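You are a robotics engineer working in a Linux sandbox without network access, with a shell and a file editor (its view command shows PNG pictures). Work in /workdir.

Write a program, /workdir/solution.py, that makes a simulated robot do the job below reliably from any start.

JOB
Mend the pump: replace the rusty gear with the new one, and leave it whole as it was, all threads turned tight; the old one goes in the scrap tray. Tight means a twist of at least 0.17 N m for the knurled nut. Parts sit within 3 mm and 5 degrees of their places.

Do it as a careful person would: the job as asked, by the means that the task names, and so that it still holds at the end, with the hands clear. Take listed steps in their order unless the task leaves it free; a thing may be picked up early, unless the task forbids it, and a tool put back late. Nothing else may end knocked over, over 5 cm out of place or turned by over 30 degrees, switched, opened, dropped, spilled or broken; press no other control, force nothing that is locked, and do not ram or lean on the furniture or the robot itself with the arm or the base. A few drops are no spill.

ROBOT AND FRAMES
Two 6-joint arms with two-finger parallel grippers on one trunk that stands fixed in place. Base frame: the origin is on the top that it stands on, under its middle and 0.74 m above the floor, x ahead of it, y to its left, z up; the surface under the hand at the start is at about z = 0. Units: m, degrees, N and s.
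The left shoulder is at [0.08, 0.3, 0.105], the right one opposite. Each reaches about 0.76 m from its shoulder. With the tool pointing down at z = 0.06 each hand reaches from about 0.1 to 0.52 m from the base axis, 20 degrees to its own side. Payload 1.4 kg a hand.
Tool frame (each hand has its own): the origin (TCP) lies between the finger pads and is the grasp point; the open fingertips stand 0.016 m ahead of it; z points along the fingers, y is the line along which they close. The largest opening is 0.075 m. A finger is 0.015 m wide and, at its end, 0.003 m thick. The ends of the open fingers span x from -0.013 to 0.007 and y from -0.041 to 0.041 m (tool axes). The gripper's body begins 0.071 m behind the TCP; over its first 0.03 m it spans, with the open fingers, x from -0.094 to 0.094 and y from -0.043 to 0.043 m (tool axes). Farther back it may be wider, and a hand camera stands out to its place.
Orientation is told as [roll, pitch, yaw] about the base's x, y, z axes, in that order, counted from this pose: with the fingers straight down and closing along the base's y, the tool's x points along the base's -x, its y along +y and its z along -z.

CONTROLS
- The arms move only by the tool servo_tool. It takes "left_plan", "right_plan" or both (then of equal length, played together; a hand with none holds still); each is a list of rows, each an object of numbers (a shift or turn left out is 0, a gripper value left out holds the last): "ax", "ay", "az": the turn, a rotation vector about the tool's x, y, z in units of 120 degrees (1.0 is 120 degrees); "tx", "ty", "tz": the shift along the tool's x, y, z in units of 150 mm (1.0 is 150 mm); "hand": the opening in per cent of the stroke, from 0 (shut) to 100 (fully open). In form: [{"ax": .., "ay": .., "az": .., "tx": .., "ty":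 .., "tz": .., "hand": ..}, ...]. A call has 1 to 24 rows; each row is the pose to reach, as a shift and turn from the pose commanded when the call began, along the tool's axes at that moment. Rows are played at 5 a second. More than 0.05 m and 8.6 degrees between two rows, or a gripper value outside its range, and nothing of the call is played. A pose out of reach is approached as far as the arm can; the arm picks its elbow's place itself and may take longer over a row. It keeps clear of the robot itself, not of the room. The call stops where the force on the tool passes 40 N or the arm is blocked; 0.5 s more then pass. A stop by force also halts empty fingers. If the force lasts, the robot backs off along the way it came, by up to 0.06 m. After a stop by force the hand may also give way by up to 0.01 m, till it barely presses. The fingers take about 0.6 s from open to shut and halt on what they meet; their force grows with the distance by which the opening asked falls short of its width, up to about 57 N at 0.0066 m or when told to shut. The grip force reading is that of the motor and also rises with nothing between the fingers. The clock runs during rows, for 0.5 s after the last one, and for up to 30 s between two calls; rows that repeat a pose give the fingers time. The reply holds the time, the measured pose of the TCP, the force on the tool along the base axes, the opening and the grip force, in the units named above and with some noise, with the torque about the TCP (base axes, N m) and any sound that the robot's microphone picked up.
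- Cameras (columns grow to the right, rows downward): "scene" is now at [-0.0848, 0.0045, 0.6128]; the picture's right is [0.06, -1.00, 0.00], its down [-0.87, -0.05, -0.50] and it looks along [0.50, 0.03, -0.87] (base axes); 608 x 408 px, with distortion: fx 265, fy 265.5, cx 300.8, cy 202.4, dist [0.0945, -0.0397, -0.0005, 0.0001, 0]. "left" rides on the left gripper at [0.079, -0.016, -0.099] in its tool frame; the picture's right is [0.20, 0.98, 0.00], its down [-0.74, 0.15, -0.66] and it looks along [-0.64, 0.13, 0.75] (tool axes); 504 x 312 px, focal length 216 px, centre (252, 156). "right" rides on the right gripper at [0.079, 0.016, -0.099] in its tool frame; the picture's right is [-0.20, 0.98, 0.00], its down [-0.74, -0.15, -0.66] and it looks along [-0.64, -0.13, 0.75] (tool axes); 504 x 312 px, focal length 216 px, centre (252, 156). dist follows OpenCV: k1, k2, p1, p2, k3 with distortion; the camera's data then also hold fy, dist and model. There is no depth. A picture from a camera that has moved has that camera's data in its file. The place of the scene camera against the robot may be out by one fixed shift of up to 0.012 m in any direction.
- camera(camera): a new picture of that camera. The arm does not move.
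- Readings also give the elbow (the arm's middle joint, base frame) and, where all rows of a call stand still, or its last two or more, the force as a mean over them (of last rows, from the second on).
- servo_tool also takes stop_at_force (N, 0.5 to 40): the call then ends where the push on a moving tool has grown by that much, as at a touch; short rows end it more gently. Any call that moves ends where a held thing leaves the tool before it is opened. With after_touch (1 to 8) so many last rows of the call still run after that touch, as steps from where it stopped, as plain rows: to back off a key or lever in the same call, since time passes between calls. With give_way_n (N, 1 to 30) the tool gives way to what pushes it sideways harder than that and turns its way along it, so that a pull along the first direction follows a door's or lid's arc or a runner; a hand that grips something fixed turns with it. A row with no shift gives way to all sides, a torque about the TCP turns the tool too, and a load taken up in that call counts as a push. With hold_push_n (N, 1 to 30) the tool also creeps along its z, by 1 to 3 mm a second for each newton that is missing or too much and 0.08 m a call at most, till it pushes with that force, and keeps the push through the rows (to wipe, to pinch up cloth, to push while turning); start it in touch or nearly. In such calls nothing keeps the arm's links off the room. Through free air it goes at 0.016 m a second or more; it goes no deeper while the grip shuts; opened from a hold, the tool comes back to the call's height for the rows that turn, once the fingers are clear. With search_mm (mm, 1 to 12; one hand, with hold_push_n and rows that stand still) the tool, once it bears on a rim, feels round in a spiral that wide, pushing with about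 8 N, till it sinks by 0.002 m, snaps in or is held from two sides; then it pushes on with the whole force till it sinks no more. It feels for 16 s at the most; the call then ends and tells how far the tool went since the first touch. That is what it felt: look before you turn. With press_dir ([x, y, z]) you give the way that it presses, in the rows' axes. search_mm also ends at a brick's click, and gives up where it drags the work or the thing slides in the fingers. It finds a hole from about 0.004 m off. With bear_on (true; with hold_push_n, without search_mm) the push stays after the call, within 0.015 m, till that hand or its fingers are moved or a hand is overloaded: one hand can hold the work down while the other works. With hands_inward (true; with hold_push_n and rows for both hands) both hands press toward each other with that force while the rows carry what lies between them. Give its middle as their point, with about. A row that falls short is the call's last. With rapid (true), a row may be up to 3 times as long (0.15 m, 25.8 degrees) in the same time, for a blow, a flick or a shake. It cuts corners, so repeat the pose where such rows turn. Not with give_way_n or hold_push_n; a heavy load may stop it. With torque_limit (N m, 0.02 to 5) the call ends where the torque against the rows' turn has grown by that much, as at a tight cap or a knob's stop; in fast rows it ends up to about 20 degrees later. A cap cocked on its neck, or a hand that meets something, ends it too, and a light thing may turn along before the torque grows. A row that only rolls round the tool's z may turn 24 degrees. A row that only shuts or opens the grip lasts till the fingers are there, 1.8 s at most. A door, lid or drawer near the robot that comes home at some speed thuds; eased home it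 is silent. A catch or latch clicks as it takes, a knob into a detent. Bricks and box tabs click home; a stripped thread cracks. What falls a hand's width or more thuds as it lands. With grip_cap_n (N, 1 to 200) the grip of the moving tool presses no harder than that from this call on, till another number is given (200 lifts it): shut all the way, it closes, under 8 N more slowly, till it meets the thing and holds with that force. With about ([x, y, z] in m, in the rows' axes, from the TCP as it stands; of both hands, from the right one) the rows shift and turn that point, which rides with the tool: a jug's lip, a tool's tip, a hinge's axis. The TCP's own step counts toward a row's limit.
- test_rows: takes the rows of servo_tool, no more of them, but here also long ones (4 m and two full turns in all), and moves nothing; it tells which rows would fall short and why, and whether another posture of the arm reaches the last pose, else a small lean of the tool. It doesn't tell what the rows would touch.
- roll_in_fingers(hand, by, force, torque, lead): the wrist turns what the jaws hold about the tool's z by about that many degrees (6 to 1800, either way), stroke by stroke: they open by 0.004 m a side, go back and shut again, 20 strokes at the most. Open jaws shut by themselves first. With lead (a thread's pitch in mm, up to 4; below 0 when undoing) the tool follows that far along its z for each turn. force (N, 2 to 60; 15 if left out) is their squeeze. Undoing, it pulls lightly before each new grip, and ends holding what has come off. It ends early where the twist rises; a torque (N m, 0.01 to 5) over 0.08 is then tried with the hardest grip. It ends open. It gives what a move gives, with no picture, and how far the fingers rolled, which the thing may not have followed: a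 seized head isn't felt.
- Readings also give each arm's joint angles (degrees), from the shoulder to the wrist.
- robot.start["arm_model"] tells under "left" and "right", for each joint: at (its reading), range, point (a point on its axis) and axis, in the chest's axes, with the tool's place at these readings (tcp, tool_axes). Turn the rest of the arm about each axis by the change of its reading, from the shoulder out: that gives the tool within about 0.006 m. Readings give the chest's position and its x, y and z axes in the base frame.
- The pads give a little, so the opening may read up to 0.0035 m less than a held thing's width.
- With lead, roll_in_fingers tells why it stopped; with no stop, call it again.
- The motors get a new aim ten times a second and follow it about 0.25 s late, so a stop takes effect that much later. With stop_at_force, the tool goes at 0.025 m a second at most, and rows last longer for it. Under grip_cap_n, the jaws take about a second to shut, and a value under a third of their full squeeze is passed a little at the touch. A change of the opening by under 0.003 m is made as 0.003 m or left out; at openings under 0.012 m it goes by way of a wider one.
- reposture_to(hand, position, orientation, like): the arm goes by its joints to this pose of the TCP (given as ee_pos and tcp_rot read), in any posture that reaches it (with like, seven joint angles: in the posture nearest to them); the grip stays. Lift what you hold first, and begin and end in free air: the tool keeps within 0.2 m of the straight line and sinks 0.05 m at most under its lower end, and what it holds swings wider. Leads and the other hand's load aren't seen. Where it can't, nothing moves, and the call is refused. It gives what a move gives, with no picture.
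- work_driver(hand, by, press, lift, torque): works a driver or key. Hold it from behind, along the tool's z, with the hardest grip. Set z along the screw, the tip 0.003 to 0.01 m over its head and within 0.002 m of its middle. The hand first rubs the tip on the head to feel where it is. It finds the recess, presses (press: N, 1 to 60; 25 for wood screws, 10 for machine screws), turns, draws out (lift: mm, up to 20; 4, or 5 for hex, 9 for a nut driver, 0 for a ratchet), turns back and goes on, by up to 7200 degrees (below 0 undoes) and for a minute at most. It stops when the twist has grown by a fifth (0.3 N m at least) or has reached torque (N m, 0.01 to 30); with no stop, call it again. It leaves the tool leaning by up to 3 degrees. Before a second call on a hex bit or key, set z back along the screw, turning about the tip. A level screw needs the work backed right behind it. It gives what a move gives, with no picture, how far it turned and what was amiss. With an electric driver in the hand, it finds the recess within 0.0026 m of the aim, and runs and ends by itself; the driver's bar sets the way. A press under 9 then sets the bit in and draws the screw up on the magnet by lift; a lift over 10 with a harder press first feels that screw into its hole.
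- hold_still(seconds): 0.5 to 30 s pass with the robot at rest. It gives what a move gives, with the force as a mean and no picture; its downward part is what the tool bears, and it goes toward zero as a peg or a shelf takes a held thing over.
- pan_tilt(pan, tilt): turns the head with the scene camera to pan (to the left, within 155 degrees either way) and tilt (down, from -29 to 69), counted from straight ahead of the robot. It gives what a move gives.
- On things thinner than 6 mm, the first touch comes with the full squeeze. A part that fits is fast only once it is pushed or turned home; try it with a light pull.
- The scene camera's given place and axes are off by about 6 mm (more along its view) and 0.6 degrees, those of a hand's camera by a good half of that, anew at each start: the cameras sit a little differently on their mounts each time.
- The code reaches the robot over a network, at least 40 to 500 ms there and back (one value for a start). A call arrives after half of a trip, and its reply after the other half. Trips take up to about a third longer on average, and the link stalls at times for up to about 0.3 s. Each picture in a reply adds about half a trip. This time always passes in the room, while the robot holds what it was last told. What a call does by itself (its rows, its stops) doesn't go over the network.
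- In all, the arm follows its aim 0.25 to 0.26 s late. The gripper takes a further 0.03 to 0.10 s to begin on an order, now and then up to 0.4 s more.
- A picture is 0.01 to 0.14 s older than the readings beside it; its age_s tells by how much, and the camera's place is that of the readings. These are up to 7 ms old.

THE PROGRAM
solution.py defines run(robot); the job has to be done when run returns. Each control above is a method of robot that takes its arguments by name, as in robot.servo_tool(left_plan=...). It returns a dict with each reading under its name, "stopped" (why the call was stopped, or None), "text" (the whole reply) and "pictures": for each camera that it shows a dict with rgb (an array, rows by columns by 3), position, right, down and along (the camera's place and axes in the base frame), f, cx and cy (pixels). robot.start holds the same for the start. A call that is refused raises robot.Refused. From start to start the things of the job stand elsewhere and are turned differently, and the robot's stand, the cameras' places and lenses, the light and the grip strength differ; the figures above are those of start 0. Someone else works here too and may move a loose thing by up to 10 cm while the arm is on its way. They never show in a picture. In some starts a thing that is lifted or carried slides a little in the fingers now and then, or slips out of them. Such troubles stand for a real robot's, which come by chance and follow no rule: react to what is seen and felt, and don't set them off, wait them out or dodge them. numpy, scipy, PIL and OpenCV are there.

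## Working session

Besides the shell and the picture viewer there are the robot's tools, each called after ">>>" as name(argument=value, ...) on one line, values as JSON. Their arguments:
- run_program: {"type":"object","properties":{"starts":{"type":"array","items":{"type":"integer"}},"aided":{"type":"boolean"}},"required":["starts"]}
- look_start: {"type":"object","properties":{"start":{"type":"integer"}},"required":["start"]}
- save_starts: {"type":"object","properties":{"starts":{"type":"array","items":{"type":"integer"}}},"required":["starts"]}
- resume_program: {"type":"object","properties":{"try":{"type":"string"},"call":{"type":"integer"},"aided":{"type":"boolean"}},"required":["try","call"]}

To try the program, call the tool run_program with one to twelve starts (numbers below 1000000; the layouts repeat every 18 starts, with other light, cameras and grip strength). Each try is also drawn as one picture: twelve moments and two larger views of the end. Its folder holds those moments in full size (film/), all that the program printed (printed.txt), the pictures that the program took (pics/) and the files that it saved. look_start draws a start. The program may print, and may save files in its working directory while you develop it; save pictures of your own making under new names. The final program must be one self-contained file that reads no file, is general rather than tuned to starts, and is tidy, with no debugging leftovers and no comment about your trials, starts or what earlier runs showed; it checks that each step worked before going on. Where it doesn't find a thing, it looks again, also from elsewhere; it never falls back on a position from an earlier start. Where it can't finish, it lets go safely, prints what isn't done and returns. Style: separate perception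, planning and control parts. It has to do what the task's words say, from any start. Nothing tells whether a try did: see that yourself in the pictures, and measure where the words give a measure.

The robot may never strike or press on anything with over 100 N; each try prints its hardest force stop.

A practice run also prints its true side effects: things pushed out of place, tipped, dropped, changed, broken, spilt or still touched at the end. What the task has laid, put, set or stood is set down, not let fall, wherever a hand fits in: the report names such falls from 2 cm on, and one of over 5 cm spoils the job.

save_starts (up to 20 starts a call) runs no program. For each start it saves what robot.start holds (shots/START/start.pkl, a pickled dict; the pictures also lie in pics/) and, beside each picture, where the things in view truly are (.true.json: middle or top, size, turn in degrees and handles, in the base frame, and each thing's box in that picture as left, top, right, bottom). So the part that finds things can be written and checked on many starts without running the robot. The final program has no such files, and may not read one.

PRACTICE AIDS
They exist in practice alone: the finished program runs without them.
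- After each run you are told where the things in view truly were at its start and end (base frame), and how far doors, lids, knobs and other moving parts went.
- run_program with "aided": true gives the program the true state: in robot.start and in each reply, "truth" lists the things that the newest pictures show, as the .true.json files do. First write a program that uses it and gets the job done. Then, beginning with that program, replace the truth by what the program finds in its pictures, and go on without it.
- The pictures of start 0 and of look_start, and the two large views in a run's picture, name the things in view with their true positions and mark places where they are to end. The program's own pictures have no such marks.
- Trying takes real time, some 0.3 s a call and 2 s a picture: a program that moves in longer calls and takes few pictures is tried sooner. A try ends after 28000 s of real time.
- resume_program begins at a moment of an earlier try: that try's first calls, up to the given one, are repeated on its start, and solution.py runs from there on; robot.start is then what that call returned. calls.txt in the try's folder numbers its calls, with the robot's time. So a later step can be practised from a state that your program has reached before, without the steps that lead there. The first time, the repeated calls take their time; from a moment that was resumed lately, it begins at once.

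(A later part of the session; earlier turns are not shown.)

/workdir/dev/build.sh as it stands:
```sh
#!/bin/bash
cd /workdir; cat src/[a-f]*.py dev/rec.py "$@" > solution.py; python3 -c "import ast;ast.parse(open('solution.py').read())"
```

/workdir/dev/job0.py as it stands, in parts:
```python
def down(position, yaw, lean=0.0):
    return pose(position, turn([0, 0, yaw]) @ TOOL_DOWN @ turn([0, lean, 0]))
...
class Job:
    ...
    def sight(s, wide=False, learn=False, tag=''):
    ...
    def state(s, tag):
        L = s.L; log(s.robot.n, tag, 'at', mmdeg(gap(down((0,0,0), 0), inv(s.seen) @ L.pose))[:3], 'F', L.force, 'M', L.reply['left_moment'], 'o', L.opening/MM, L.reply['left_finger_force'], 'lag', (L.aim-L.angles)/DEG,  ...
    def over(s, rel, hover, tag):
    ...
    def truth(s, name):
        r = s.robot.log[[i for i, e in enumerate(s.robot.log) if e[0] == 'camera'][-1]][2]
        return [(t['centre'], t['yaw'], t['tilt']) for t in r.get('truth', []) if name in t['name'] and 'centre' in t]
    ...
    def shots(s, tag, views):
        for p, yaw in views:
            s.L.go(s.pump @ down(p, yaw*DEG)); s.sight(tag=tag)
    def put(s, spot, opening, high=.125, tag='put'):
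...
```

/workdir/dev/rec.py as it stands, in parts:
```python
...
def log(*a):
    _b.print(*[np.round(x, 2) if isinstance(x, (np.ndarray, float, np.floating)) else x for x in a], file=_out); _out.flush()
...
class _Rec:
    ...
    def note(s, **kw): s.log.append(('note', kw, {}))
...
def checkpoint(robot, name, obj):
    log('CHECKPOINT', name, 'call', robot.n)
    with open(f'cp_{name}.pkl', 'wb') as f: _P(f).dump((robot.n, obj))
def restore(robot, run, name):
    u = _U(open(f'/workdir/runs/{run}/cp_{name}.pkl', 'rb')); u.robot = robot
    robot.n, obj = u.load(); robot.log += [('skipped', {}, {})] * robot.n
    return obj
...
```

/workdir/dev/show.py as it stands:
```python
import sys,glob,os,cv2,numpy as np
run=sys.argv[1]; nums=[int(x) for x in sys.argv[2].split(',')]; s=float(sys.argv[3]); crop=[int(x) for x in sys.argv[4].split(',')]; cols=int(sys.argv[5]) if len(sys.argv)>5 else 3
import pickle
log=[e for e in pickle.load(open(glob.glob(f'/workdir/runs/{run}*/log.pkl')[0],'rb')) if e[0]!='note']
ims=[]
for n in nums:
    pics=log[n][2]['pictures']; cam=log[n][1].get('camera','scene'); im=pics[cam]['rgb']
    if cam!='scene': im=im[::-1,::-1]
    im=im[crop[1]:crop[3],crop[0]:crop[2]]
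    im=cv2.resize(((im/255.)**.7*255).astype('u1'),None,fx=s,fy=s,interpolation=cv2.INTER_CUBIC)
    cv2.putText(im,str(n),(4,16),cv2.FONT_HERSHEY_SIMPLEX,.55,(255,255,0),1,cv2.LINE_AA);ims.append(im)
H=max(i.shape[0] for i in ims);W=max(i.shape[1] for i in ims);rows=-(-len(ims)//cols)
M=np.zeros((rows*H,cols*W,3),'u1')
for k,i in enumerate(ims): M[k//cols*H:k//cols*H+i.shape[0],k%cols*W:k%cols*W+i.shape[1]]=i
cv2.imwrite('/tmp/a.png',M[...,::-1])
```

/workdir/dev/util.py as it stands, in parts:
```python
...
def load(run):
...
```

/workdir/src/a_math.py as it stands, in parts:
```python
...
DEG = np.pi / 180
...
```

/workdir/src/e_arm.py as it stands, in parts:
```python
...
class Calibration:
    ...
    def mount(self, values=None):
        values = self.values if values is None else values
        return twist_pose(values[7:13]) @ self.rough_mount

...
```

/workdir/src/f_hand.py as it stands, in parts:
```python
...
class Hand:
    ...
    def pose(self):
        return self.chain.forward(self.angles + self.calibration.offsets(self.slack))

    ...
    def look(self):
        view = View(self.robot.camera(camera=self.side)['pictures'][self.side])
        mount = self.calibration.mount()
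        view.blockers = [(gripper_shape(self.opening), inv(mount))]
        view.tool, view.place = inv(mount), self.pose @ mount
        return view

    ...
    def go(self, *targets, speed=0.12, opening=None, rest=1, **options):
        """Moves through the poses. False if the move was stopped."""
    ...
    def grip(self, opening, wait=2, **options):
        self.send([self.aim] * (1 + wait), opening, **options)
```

```bash
cd /workdir && python3 dev/show.py 010 234,236,240,280,282,284,286,290,292 2 130,80,380,280 3; cp /tmp/a.png /tmp/b.png; python3 dev/show.py 010 224,228,262,264,274,278 1.3 70,0,430,312 3
```

```text
Traceback (most recent call last):
  File "/workdir/dev/show.py", line 7, in <module>
    pics=log[n][2]['pictures']; cam=log[n][1].get('camera','scene'); im=pics[cam]['rgb']
                                                                        ~~~~^^^^^
KeyError: 'scene'
```

View /tmp/b.png

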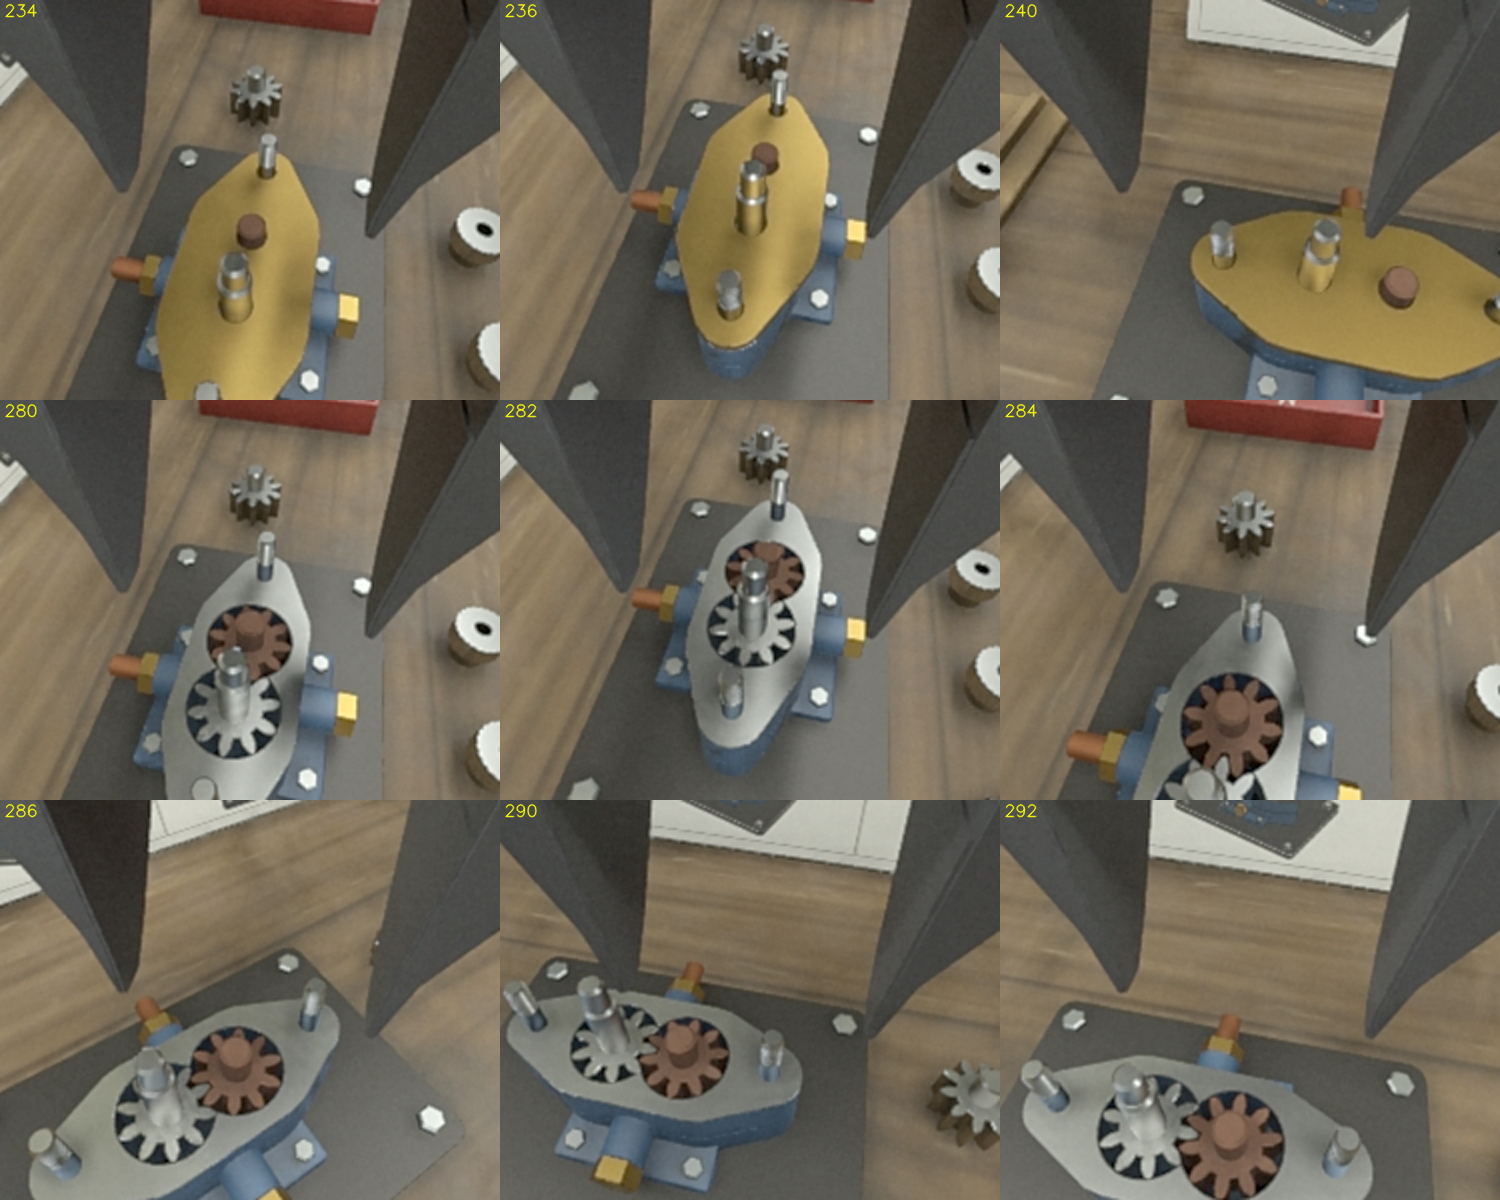

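View /tmp/a.png

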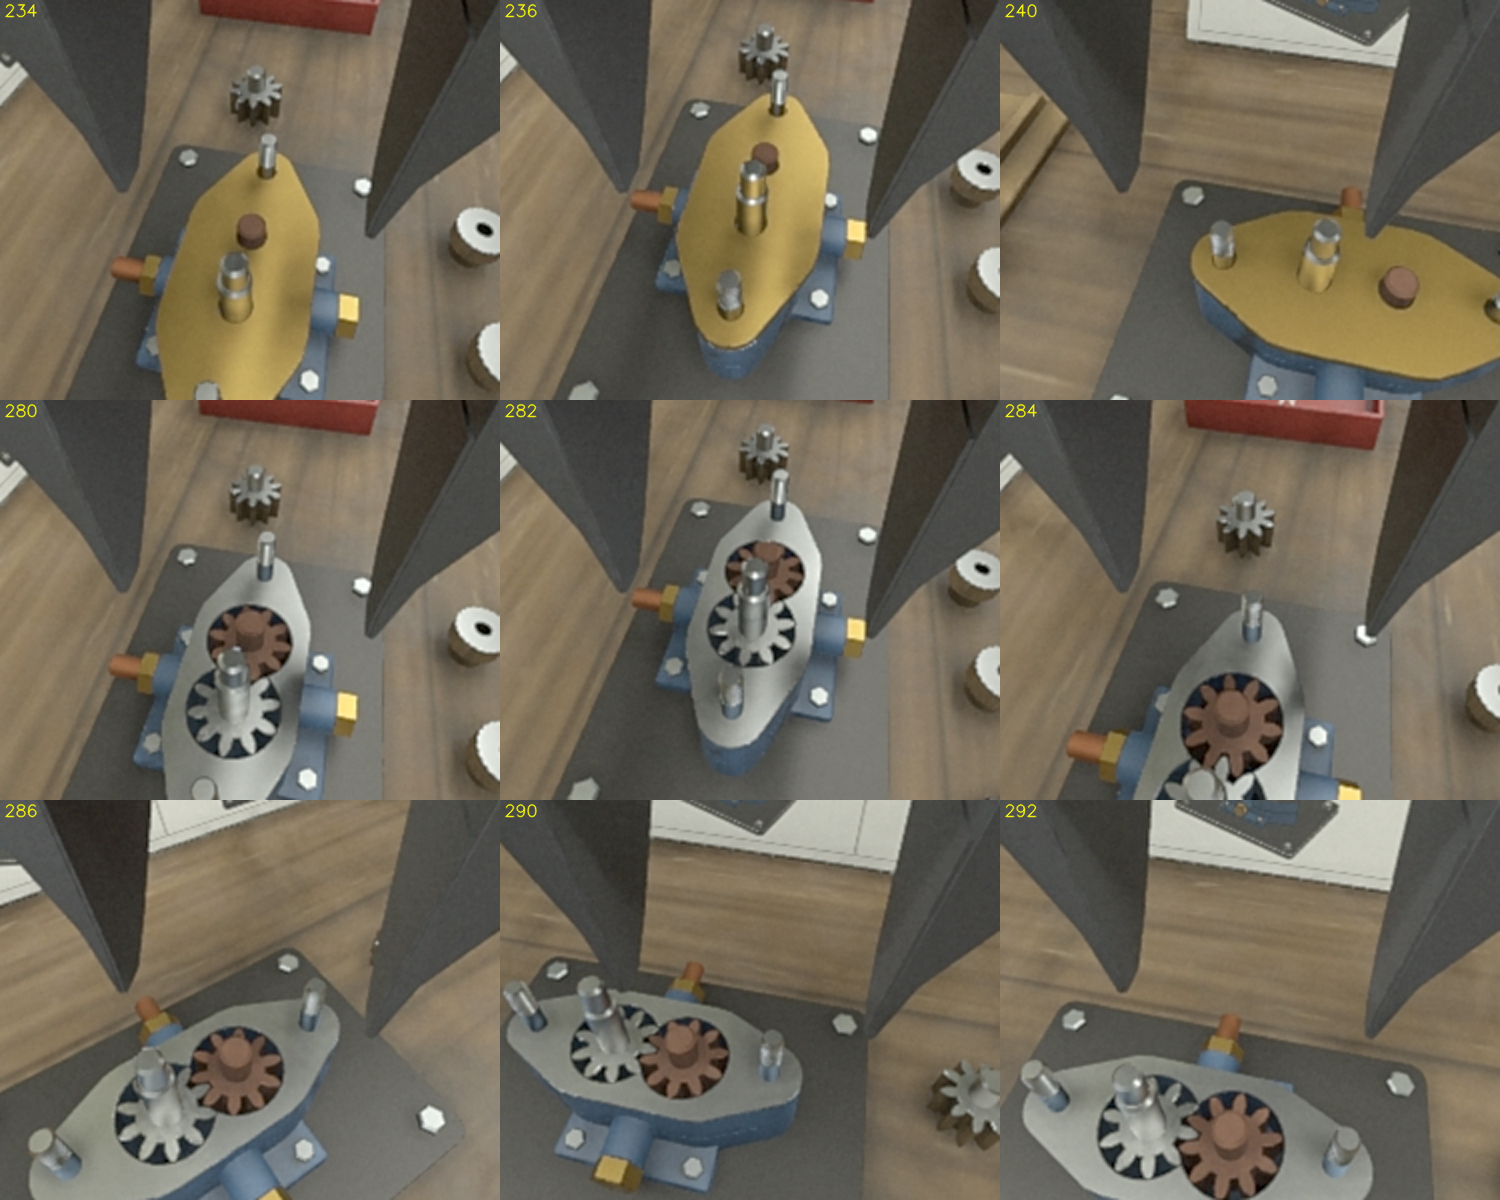

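```bash
cd /workdir && grep camera runs/010*/calls.txt | tail -36 | awk '{printf $1" "}'; python3 dev/show.py 010 226,229,262,266,274,278 1.35 70,0,430,312 3
```

```text
216 218 220 222 224 226 229 231 234 236 238 240 242 244 248 252 254 256 258 260 262 264 266 269 271 274 276 278 280 282 284 286 288 290 292 294 
```

View /tmp/a.png

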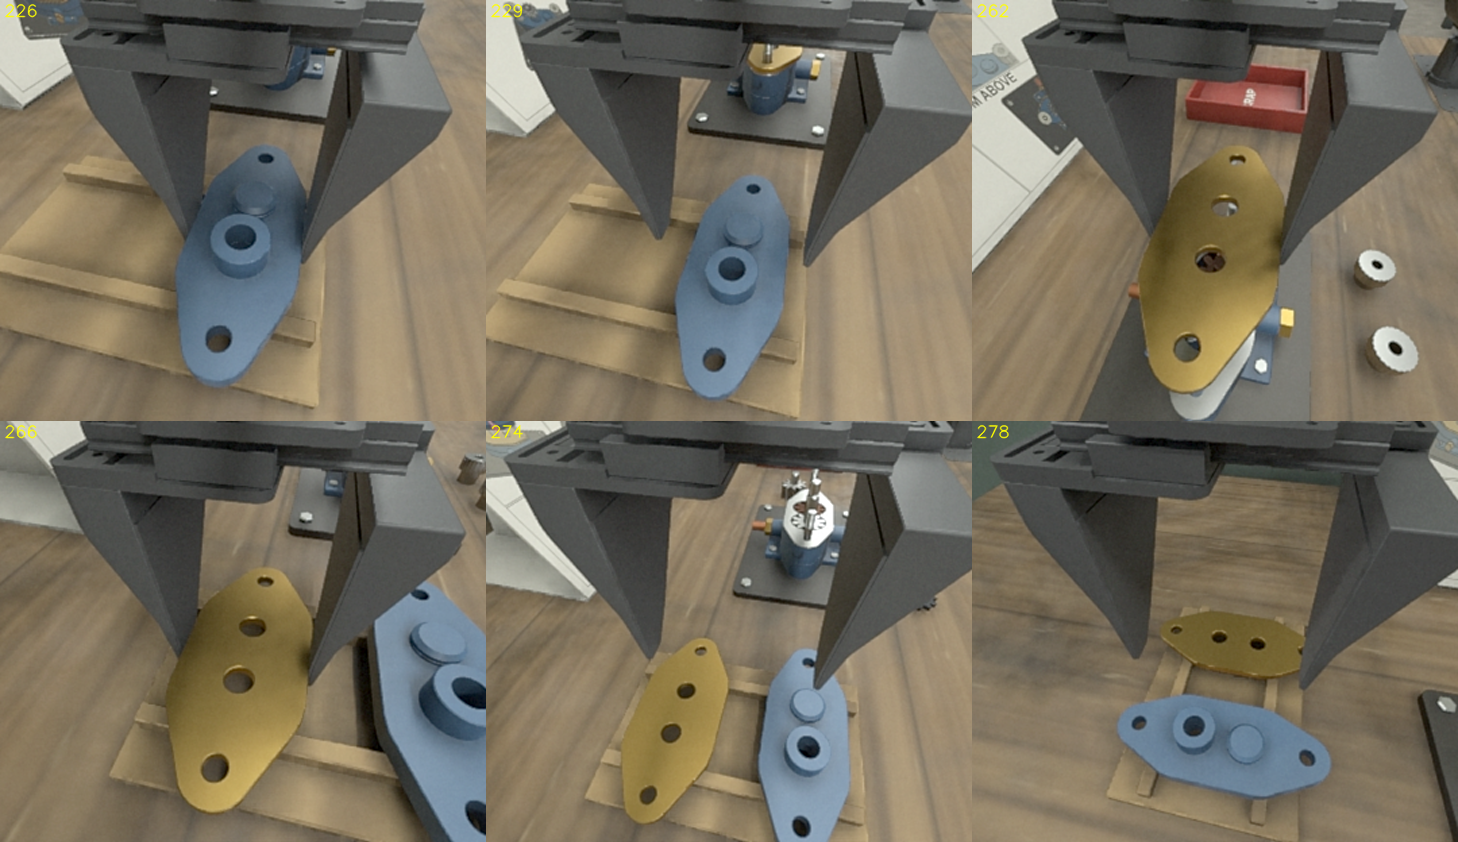

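```bash
cd /workdir && cat dev/ba.py; sed -n 1,55p dev/pumpba.py | cut -c1-220; cat > dev/exp7.py <<'E'
def main(robot):
    J = restore(robot, '010_start2', 'end'); L = J.L
    rel = down((0,-.015,.0645), -60*DEG)
    L.go(J.pump @ down((0,-.015,.12), -20*DEG))
    L.grip(.024); J.over(rel, .04, 'gear')
    L.go(J.seen @ rel, speed=.03); J.state('down'); J.sight(tag='at')
    L.grip(0); J.state('grip'); J.sight(tag='gripped')
    for h in (.012, .03, .055):
        L.go(J.seen @ pose([0,0,h]) @ rel, speed=.02); J.state('lift'); J.sight(tag='lifted gear'); log('   truth', J.truth('gear'))
    J.put(J.pump @ down((-.13,-.13,.0385), -60*DEG), .03, high=.118)
    L.grip(.075)
    J.shots('empty', [((0,0,.115), -90), ((0,.03,.105), -90), ((0,-.04,.105), -90), ((0,-.02,.105), -45), ((0,-.04,.11), 0), ((0.03,-.015,.105), 0), ((0,0,.11), 60)])
    for p, yaw in (((-.11,0,.08), -90), ((-.11,.06,.06), -90), ((-.11,0,.07), 0), ((-.13,-.13,.08), -30), ((-.13,-.13,.07), -90),((.02,-.143,.075), -45), ((.02,-.143,.075), -90)):
        L.go(J.pump @ down(p[:2] + (.11,), yaw*DEG), J.pump @ down(p, yaw*DEG)); L.look(); robot.note(tag='bench', place=L.pose @ L.calibration.mount(), opening=L.opening)
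        L.go(J.pump @ down(p[:2] + (.11,), yaw*DEG))
    log('   truth', J.truth(''))
    robot.camera(camera='scene')
    checkpoint(robot, 'end', J)
E
dev/build.sh dev/job0.py dev/exp7.py
```

```text
exec(open('/workdir/dev/vis.py').read())
import scipy.sparse as sp, scipy.sparse.linalg as spl
def bundle(build, P, sig, obs, poses, psig, spreads=(3,2,1.5,1,1,.8,.7,.7), verbose=True, pmean=None):
    """build(P,counts)->dict name->Shape. obs: list of (view, fn(poses)->[(name,T,use)]). poses: dict key->twist(6), psig: key->sig(6)"""
    names=[k for k in P if sig.get(k,0)>0]; P0=dict(P); P=dict(P)
    keys=list(poses); off={k:len(names)+6*i for i,k in enumerate(keys)}; N=len(names)+6*len(keys)
    for spread in spreads:
        S=build(P,None); cnt={k:s.counts for k,s in S.items()}
        dS=[]
        for n in names:
            Q=dict(P);Q[n]+=1e-2; dS.append(build(Q,cnt))
        dP={k:np.stack([(d[k].points-S[k].points)/1e-2 for d in dS],-1) if names else np.zeros((len(S[k].points),3,0)) for k in S}
        H=np.zeros((N,N));g=np.zeros(N);sc=[]
        for view,fn,used in obs:
            B=fn(poses); dB={}
            for k in used:
                for j in range(6):
                    if psig[k][j]>0:
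                        q=dict(poses);q[k]=poses[k].copy();q[k][j]+=1e-5;dB[off[k]+j]=fn(q)
            cols=list(range(len(names)))+list(dB); num=den=0
            for i,(nm,T,use) in enumerate(B):
                if not use: continue
                sh=S[nm];idx=view.visible(sh,T,[(S[b[0]],b[1]) for j,b in enumerate(B) if j!=i])
                if len(idx)<5: continue
                pts,px,nr,w=view.outline(sh,T,idx);o,tr=view.match(px,nr,spread)
                pull=view.slopes(pts,px,nr,np.eye(4))[:,:3]
                J=[np.einsum('ij,ijk->ik',pull@T[:3,:3],dP[nm][idx])]+[(pull*(apply(b[i][1],sh.points[idx])-pts)).sum(1,keepdims=True)/1e-5 for b in dB.values()]
                J=np.hstack(J);W=J.T*(tr*w/(10*spread**2))
                H[np.ix_(cols,cols)]+=W@J;g[cols]+=W@o;num+=tr@w;den+=w.sum()
            sc.append(num/max(den,1e-9))
        pr=np.r_[[sig[n] for n in names],np.concatenate([np.maximum(psig[k],1e-9) for k in keys])]
        x=np.r_[[P[n]-P0[n] for n in names],np.concatenate([poses[k]-(pmean[k] if pmean and k in pmean else 0) for k in keys])]
        H+=np.diag(pr**-2.);g-=x/pr**2
        D=1/np.sqrt(np.diag(H));Hs=H*D[:,None]*D;d=D*np.linalg.solve(Hs,g*D)
        for i,n in enumerate(names):P[n]+=d[i]
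        for k in keys:poses[k]=poses[k]+d[off[k]:off[k]+6]
        if verbose:print('spread',spread,'score',np.mean(sc).round(3),np.min(sc).round(3))
    C=np.sqrt(np.diag(np.linalg.inv(Hs)))*D
    print(' '.join(f'{n}={P[n]:.2f}({C[i]:.2f})' for i,n in enumerate(names)))
    return P,poses,sc
MOUNT={'left':pose([.079,-.0165,-.099],Rotation.from_matrix(np.array([[.2029,.9792,0],[-.7386,.153,-.6565],[-.6428,.1332,.7543]]).T).as_matrix()),
'right':pose([.079,.0165,-.099],Rotation.from_matrix(np.array([[-.2029,.9792,0],[-.7386,-.153,-.6565],[-.6428,-.1332,.7543]]).T).as_matrix())}
exec(open('/workdir/dev/ba.py').read())
FING=[(16,-3.6,6.3,.1,2.8),(8.65,-10,6.7,-.1,3.9),(-11.15,-27.4,7.1,.7,7.1),(-49.3,-59.6,8.4,2.6,21.7),(-65,-55,8,4,25)]
def finger(sg):
    def ring(z,a,b,i,o):
        y=(i,o) if sg>0 else (-o,-i); return [(b,y[0],z),(b,y[1],z),(a,y[1],z),(a,y[0],z)]
    return Shape([Loft([ring(*FING[k+1]),ring(*FING[k])],show=('ts','s','s','')[k]) for k in range(4)])
FA,FB=finger(-1),finger(1); BODY=Shape([prism(box(52,68,(-41,0)),-110,-63,show='t')])
_,FP=pickle.load(open('/tmp/fing.pkl','rb'))
def mkview(v,start):
    side=v['cam'];view=View(v['pic']);m=FP[side+str(start%18)];C=inv(moved(MOUNT[side],m[:3],m[3:]));o=v['r'][side+'_opening']
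    view.blockers=[(FA,C@pose([0,-o/2,0])),(FB,C@pose([0,o/2,0])),(BODY,C)];view.mount=inv(C);view.read=read_pose(v['r'],side);return view
def loz(w,ys,rs,ye,re): return rounded([(w-rs,-ys,rs),(w-rs,ys,rs),(0,ye,re),(rs-w,ys,rs),(rs-w,-ys,rs),(0,-ye,re)],5)
P=dict(bx=60,by=90,br=8,bz=10,hx=52,hy=82,hr=4.5,hz=12.5,w=25,ys=20,rs=15,ye=53,re=10,fx=39,fy=33.5,fz=16,gx=33.3,gy=26,gr=3.3,gz=18,pz=27,pr=8,px0=-39,px1=36,plx=-46,plr=8,nx=42,nr=7.5,cx=56,cr=4,
 pw=28,pys=23,prs=5,pye=53,pre=10,pz0=46,pz1=51,cz=61,b1r=9,b1z=73,b2r=9,b2z=66,kr=12,kz=73,nkr=7.5,bore=3.5,nz=85,ny=50,sy=15,shub=10.5,sz1=85,st0=78,st1=82,sr0=13,sw0=2.6,sr1=17,sw1=.6,shr=4.5,shz=86)
P={k:float(v) for k,v in P.items()}
def build(P,c):
    g=type('G',(),P); sg=[(1,1),(1,-1),(-1,1),(-1,-1)]
    L=loz(g.w,g.ys,g.rs,g.ye,g.re)
    lofts=[prism(rounded([(g.bx-g.br,g.br-g.by,g.br),(g.bx-g.br,g.by-g.br,g.br),(g.br-g.bx,g.by-g.br,g.br),(g.br-g.bx,g.br-g.by,g.br)]),0,g.bz)]
    lofts+=[prism(circle(g.hr,6,(a*g.hx,b*g.hy),np.pi/2),g.bz,g.hz,show='tb') for a,b in sg]
    lofts+=[prism(L,g.bz,g.pz0,show='bs'),prism(box(g.fx,g.fy),g.bz,g.fz)]
    lofts+=[prism(circle(g.gr,6,(a*g.gx,b*g.gy),np.pi/2),g.fz,g.gz,show='tb') for a,b in sg]
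    lofts+=[pipe(circle(g.pr,16,(0,g.pz)),g.px0,g.px1,show='s'),pipe(circle(g.plr,6,(0,g.pz)),g.plx,g.px0),pipe(circle(g.nr,6,(0,g.pz)),g.px1,g.nx),pipe(circle(g.cr,12,(0,g.pz)),g.nx,g.cx)]
    lofts+=[prism(loz(g.pw,g.pys,g.prs,g.pye,g.pre),g.pz0,g.pz1),prism(L,g.pz1,g.cz),prism(circle(g.b1r,24,(0,g.sy)),g.cz,g.b1z),prism(circle(g.b2r,24,(0,-g.sy)),g.cz,g.b2z)]
    for y in (g.ny,-g.ny): lofts+=[prism(circle(g.nkr,24,(0,y)),g.cz,g.kz,show='bs'),prism(circle(g.kr,32,(0,y)),g.kz,g.nz),hole(circle(g.bore,16,(0,y)),g.nz)]
    t=toothed(12,[(g.sr0,g.sw0),(g.sr1,g.sw1)])+(0,g.sy)
    lofts+=[prism(circle(g.shub,24,(0,g.sy)),74,g.sz1),prism(t,g.st0,g.st1,hides=False,show='t'),prism(circle(15,12,(0,g.sy)),g.st0,g.st1-.3,show=''),prism(circle(g.shr,16,(0,g.sy)),80,g.shz,show='t',weight=.3)]
    return {'pump':Shape(lofts,c and c['pump'])}
def register(view,shape,T0,reach=30):
    best=None;c=[]
    for roll in (-4,0,4):
        T1=spin(roll*DEG)@T0
        for s,d in view.sweep(shape,T1,reach,blur=2.0): 
            a=T1@[0,0,.04,1];b=view.rays(view.project(a[:3])+d);c.append((s,pose(rotation=turn(np.cross(unit(a[:3]),unit(b))))@T1))
    for s,T in sorted(c,key=lambda x:-x[0])[:3]:
        T,sc=view.fit(shape,T0,np.eye(4),np.r_[[.01]*3,[.06]*3],start=T,spreads=(4,3,2,1.5,1,.7))
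        if best is None or sc>best[1]:best=T,sc
    return best
if __name__=='__main__':
    S=build(P,None)['pump'];obs=[];poses={};psig={};info=[]
    for run,start,c in (('003_start2',2,[.34,.15,0]),('003_start6',6,[.29,.15,0])):
        st,V=load(run)
        for k,v in enumerate(V):
            view=mkview(v,start);T,sc=register(view,S,inv(view.read@view.mount)@pose(c))
            key=(start,k);poses[key]=np.zeros(6);psig[key]=np.r_[[.01]*3,[.1]*3]
            obs.append((view,(lambda p,T=T,key=key:[('pump',T@twist_pose(p[key]),1)]),[key]));info.append((key,v,c,view))
    sig={k:2. for k in P}
    for k in ('ny','sy','nz','pz0','cz'):sig[k]=.1
    P,poses,sc=bundle(build,P,sig,obs,poses,psig,(3,3,2,2,2,1.5,1.5,1.5,1,1,1,1,.7,.7,.7,.7),False)
    print(np.round(sc,2));S=build(P,None)['pump']
    out=[]
    for (key,v,c,view),o in zip(info,obs):
        true=pose(c)@inv(o[1](poses)[0][1])@inv(view.mount);out.append((key,v['r'],v['cmd'],true,view.mount))
    pickle.dump((P,out),open('/tmp/pump.pkl','wb'))
    tile([draw(obs[k][0],[(S,obs[k][1](poses)[0][1])],3,c) for k,c in ((15,(110,132,420,312)),(10,(100,132,410,312)),(20,(140,45,450,225)),(24+17,(100,132,410,312)))],2)
```

>>> resume_program(try="010_start2", call=294, aided=true)

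```text
start 2: the program crashed; ended at 459 s after 58 calls; force stops 0; side effects: none; picture: runs/011_start2/film.png
truly, at the start (base frame, m): new gear middle [0.362, 0.007, 0.018], turned 58.0 degrees; brass wear plate middle [0.34, 0.15, 0.049], turned -90.0 degrees; pump cover middle [0.34, 0.15, 0.062], turned -90.0 degrees; knurled nut middle [0.34, 0.2, 0.073], turned -90.0 degrees; knurled nut middle [0.34, 0.1, 0.073], turned -90.0 degrees; drive sprocket middle [0.34, 0.165, 0.079], turned -90.0 degrees; scrap tray top [0.36, -0.16, 0.004], turned -90.0 degrees; ribbed rest middle [0.37, 0.385, 0.009], turned -90.0 degrees; scrap tray middle [0.36, -0.16, 0.015], turned -90.0 degrees; leaflet middle [0.632, 0.069, 0.133], turned -91.0 degrees
truly, at the end (base frame, m): long drive gear middle [0.34, 0.165, 0.056], turned -90.0 degrees; new gear middle [0.362, 0.007, 0.018], turned 58.0 degrees; pump cover middle [0.329, 0.381, 0.028], turned -90.0 degrees; knurled nut middle [0.228, 0.15, 0.012], turned -92.0 degrees; knurled nut middle [0.231, 0.092, 0.012], turned -91.0 degrees; drive sprocket middle [0.227, 0.214, 0.006], turned -91.0 degrees; rusty gear middle [0.21, 0.024, 0.018], turned -72.0 degrees; scrap tray top [0.36, -0.16, 0.004], turned -90.0 degrees; scrap tray middle [0.36, -0.16, 0.015], turned -90.0 degrees; ribbed rest middle [0.37, 0.385, 0.009], turned -90.0 degrees; leaflet middle [0.632, 0.069, 0.133], turned -91.0 degrees
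Traceback (most recent call last):
  File "solution.py", line 734, in run
    try: main(rec)
         ~~~~^^^^^
  File "solution.py", line 844, in main
    L.go(J.pump @ down(p[:2] + (.11,), yaw*DEG), J.pump @ down(p, yaw*DEG)); L.look(); robot.note(tag='bench', place=L.pose @ L.calibration.mount(), opening=L.opening)
    ~~~~^^^^^^^^^^^^^^^^^^^^^^^^^^^^^^^^^^^^^^^^^^^^^^^^^^^^^^^^^^^^^^^^^^^
  File "solution.py", line 693, in go
    before, path = self.angles, self.line(targets, speed)
                                ~~~~~~~~~^^^^^^^^^^^^^^^^
  File "solution.py", line 686, in line
    raise Trouble('a pose is out of reach')
<run_path>.Trouble: a pose is out of reach
```

```bash
cd /workdir; cat runs/011*/log.txt | grep -v settle | cut -c1-330; awk '$4=="camera" && $1>294 {printf $1" "}' runs/011*/calls.txt
```

```text
298 sight gear 0.7 [ 0.17 -1.19  0.63 -0.17  0.02 -0.15]
302 sight gear 0.69 [ 0.32 -0.7   0.33 -0.09  0.   -0.1 ]
303 down at [  0.22 -15.66  65.48] F [ 0.5 -0.1  5.1] M [-0.09, 0.09, -0.02] o 23.7 0.1 lag [ 0.2   0.41  0.82 -0.6   0.35  0.34] 
304 sight at 0.69 [ 0.41 -1.1   0.08 -0.12 -0.06  0.02]
305 grip at [ -0.13 -15.1   65.02] F [ 2.  -1.1  3.2] M [0.0, 0.05, 0.02] o 10.7 55.8 lag [ 0.19  0.45  0.6  -0.44  0.34  0.38] 
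306 sight gripped 0.67 [ 0.23 -0.96  0.24 -0.11 -0.01 -0.03]
307 lift at [ -0.16 -15.    72.17] F [-0.5  1.2 -3.2] M [-0.05, -0.02, -0.02] o 10.7 55.5 lag [ 0.26 -0.94 -0.87  0.83  0.33  0.36] 
308 sight lifted gear 0.69 [-0.39 -0.44  0.86 -0.03  0.04  0.03]
   truth [([0.34, 0.165, 0.056], -90.0, 0), ([0.362, 0.007, 0.018], 58.0, 0), ([0.34, 0.135, 0.05], -72.0, 0)]
309 lift at [  0.43 -15.39  92.48] F [-0.2 -0.4 -3.7] M [-0.05, -0.01, -0.02] o 10.7 55.6 lag [ 0.26 -1.25 -0.94  0.89  0.4   0.36] 
310 sight lifted gear 0.69 [-0.36 -0.28  1.02 -0.08  0.03 -0.02]
   truth [([0.34, 0.165, 0.056], -90.0, 0), ([0.362, 0.007, 0.018], 58.0, 0), ([0.34, 0.135, 0.071], -72.0, 0)]
311 lift at [  2.25 -15.93 120.39] F [-1.2  0.5 -3.7] M [-0.07, -0.04, 0.05] o 10.7 55.8 lag [-0.2  -1.39 -0.09  0.4   0.35 -0.11] 
312 sight lifted gear 0.66 [-0.    0.31  0.97 -0.01  0.   -0.03]
   truth [([0.34, 0.165, 0.056], -90.0, 0), ([0.362, 0.007, 0.018], 58.0, 0), ([0.342, 0.134, 0.099], -72.0, 0)]
315 touch at [-129.98 -129.96   39.99] F [ 0.2 -4.1  7.9] M [0.0, 0.04, 0.06] o 10.7 56.2 lag [-0.27  0.86  1.45 -1.81  0.47 -0.15] 
317 open at [-130.42 -129.83   40.49] F [-0.8 -0.2 -0.2] M [0.0, 0.02, 0.03] o 29.8 0.1 lag [-0.28  0.86  1.54 -2.01  0.58 -0.16] 
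   truth [([0.362, 0.007, 0.018], 58.0, 0), ([0.409, 0.383, 0.02], -90.0, 0), ([0.329, 0.381, 0.028], -90.0, 0), ([0.228, 0.15, 0.012], -92.0, 0), ([0.231, 0.092, 0.012], -91.0, 0), ([0.227, 0.214, 0.006], -91.0, 0), ([0.21, 0.024, 0.018], -72.0, 0), ([0.36, -0.16, 0.015], -90.0, 0), ([0.37, 0.385, 0.009], -90.0, 0), ([0.632, 0.
324 sight empty 0.64 [ 0.79 -0.6   0.7   0.04 -0.02 -0.07]
326 sight empty 0.63 [ 0.16 -0.67  0.92 -0.05  0.11 -0.06]
328 sight empty 0.65 [-0.67 -1.19  0.95 -0.08  0.15 -0.1 ]
330 sight empty 0.67 [-0.2  -0.65  0.46 -0.14  0.2   0.08]
332 sight empty 0.64 [-0.23 -0.16 -0.08  0.02  0.08 -0.05]
334 sight empty 0.76 [-0.99 -0.24 -0.07 -0.1   0.28 -0.05]
336 sight empty 0.68 [ 0.1  -0.47  0.31 -0.06  0.01  0.01]
298 302 304 306 308 310 312 314 316 319 321 324 326 328 330 332 334 336 339 342 345 348 351 
```

```bash
cd /workdir && python3 dev/show.py 011 306,310,312,324,328,334,339,342,348 2 130,80,380,280 3
```

```text
(no output)
```

View /tmp/a.png

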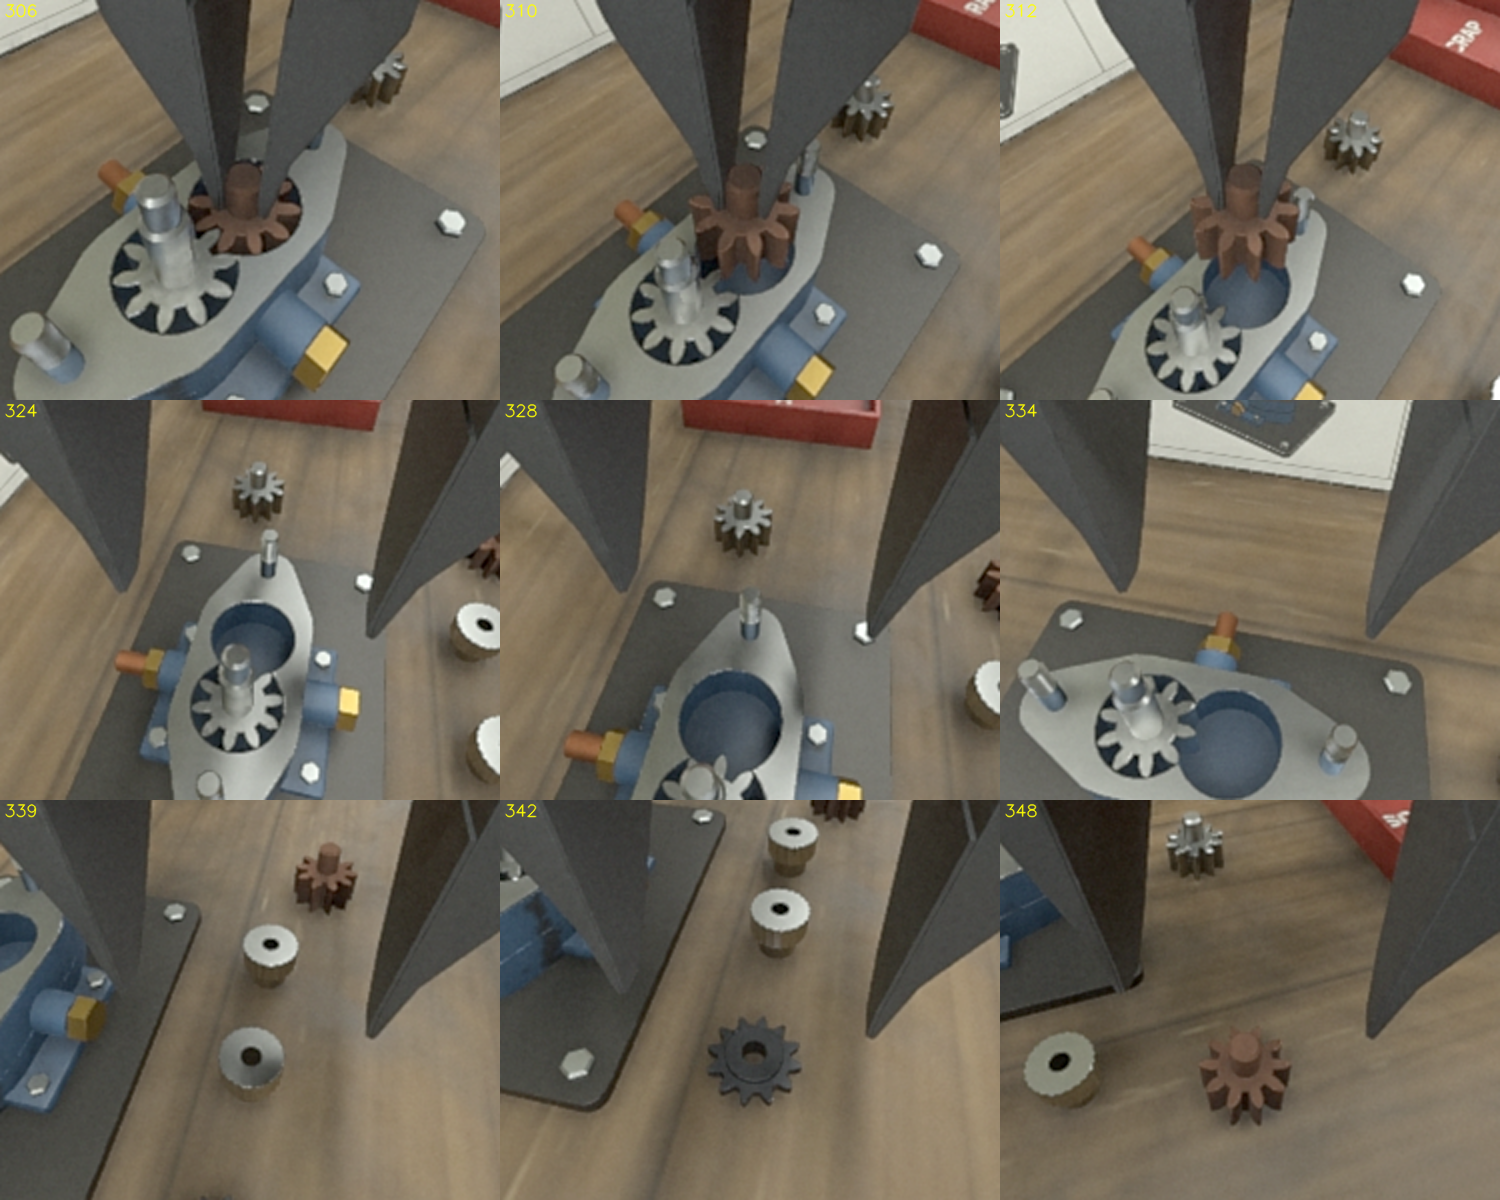

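```bash
cd /workdir && python3 - <<'E'
import pickle,cv2,numpy as np
log=[e for e in pickle.load(open('runs/011_start2/log.pkl','rb')) if e[0]!='note']
log2=[e for e in pickle.load(open('runs/010_start2/log.pkl','rb')) if e[0]!='note']
ims=[]
for L,n,x,y in ((log,306,210,185),(log,324,248,215),(log,334,195,225),(log,342,257,210),(log2,286,207,222),(log2,240,293,200),(log2,236,256,175),(log2,290,178,185)):
    im=L[n][2]['pictures']['left']['rgb'][::-1,::-1][y-26:y+26,x-26:x+26]
    ims.append(cv2.resize(((im/255.)**.6*255).astype('u1'),None,fx=7,fy=7,interpolation=cv2.INTER_CUBIC))
cv2.imwrite('/tmp/a.png',np.vstack([np.hstack(ims[:4]),np.hstack(ims[4:])])[...,::-1])
E
```

```text
(no output)
```

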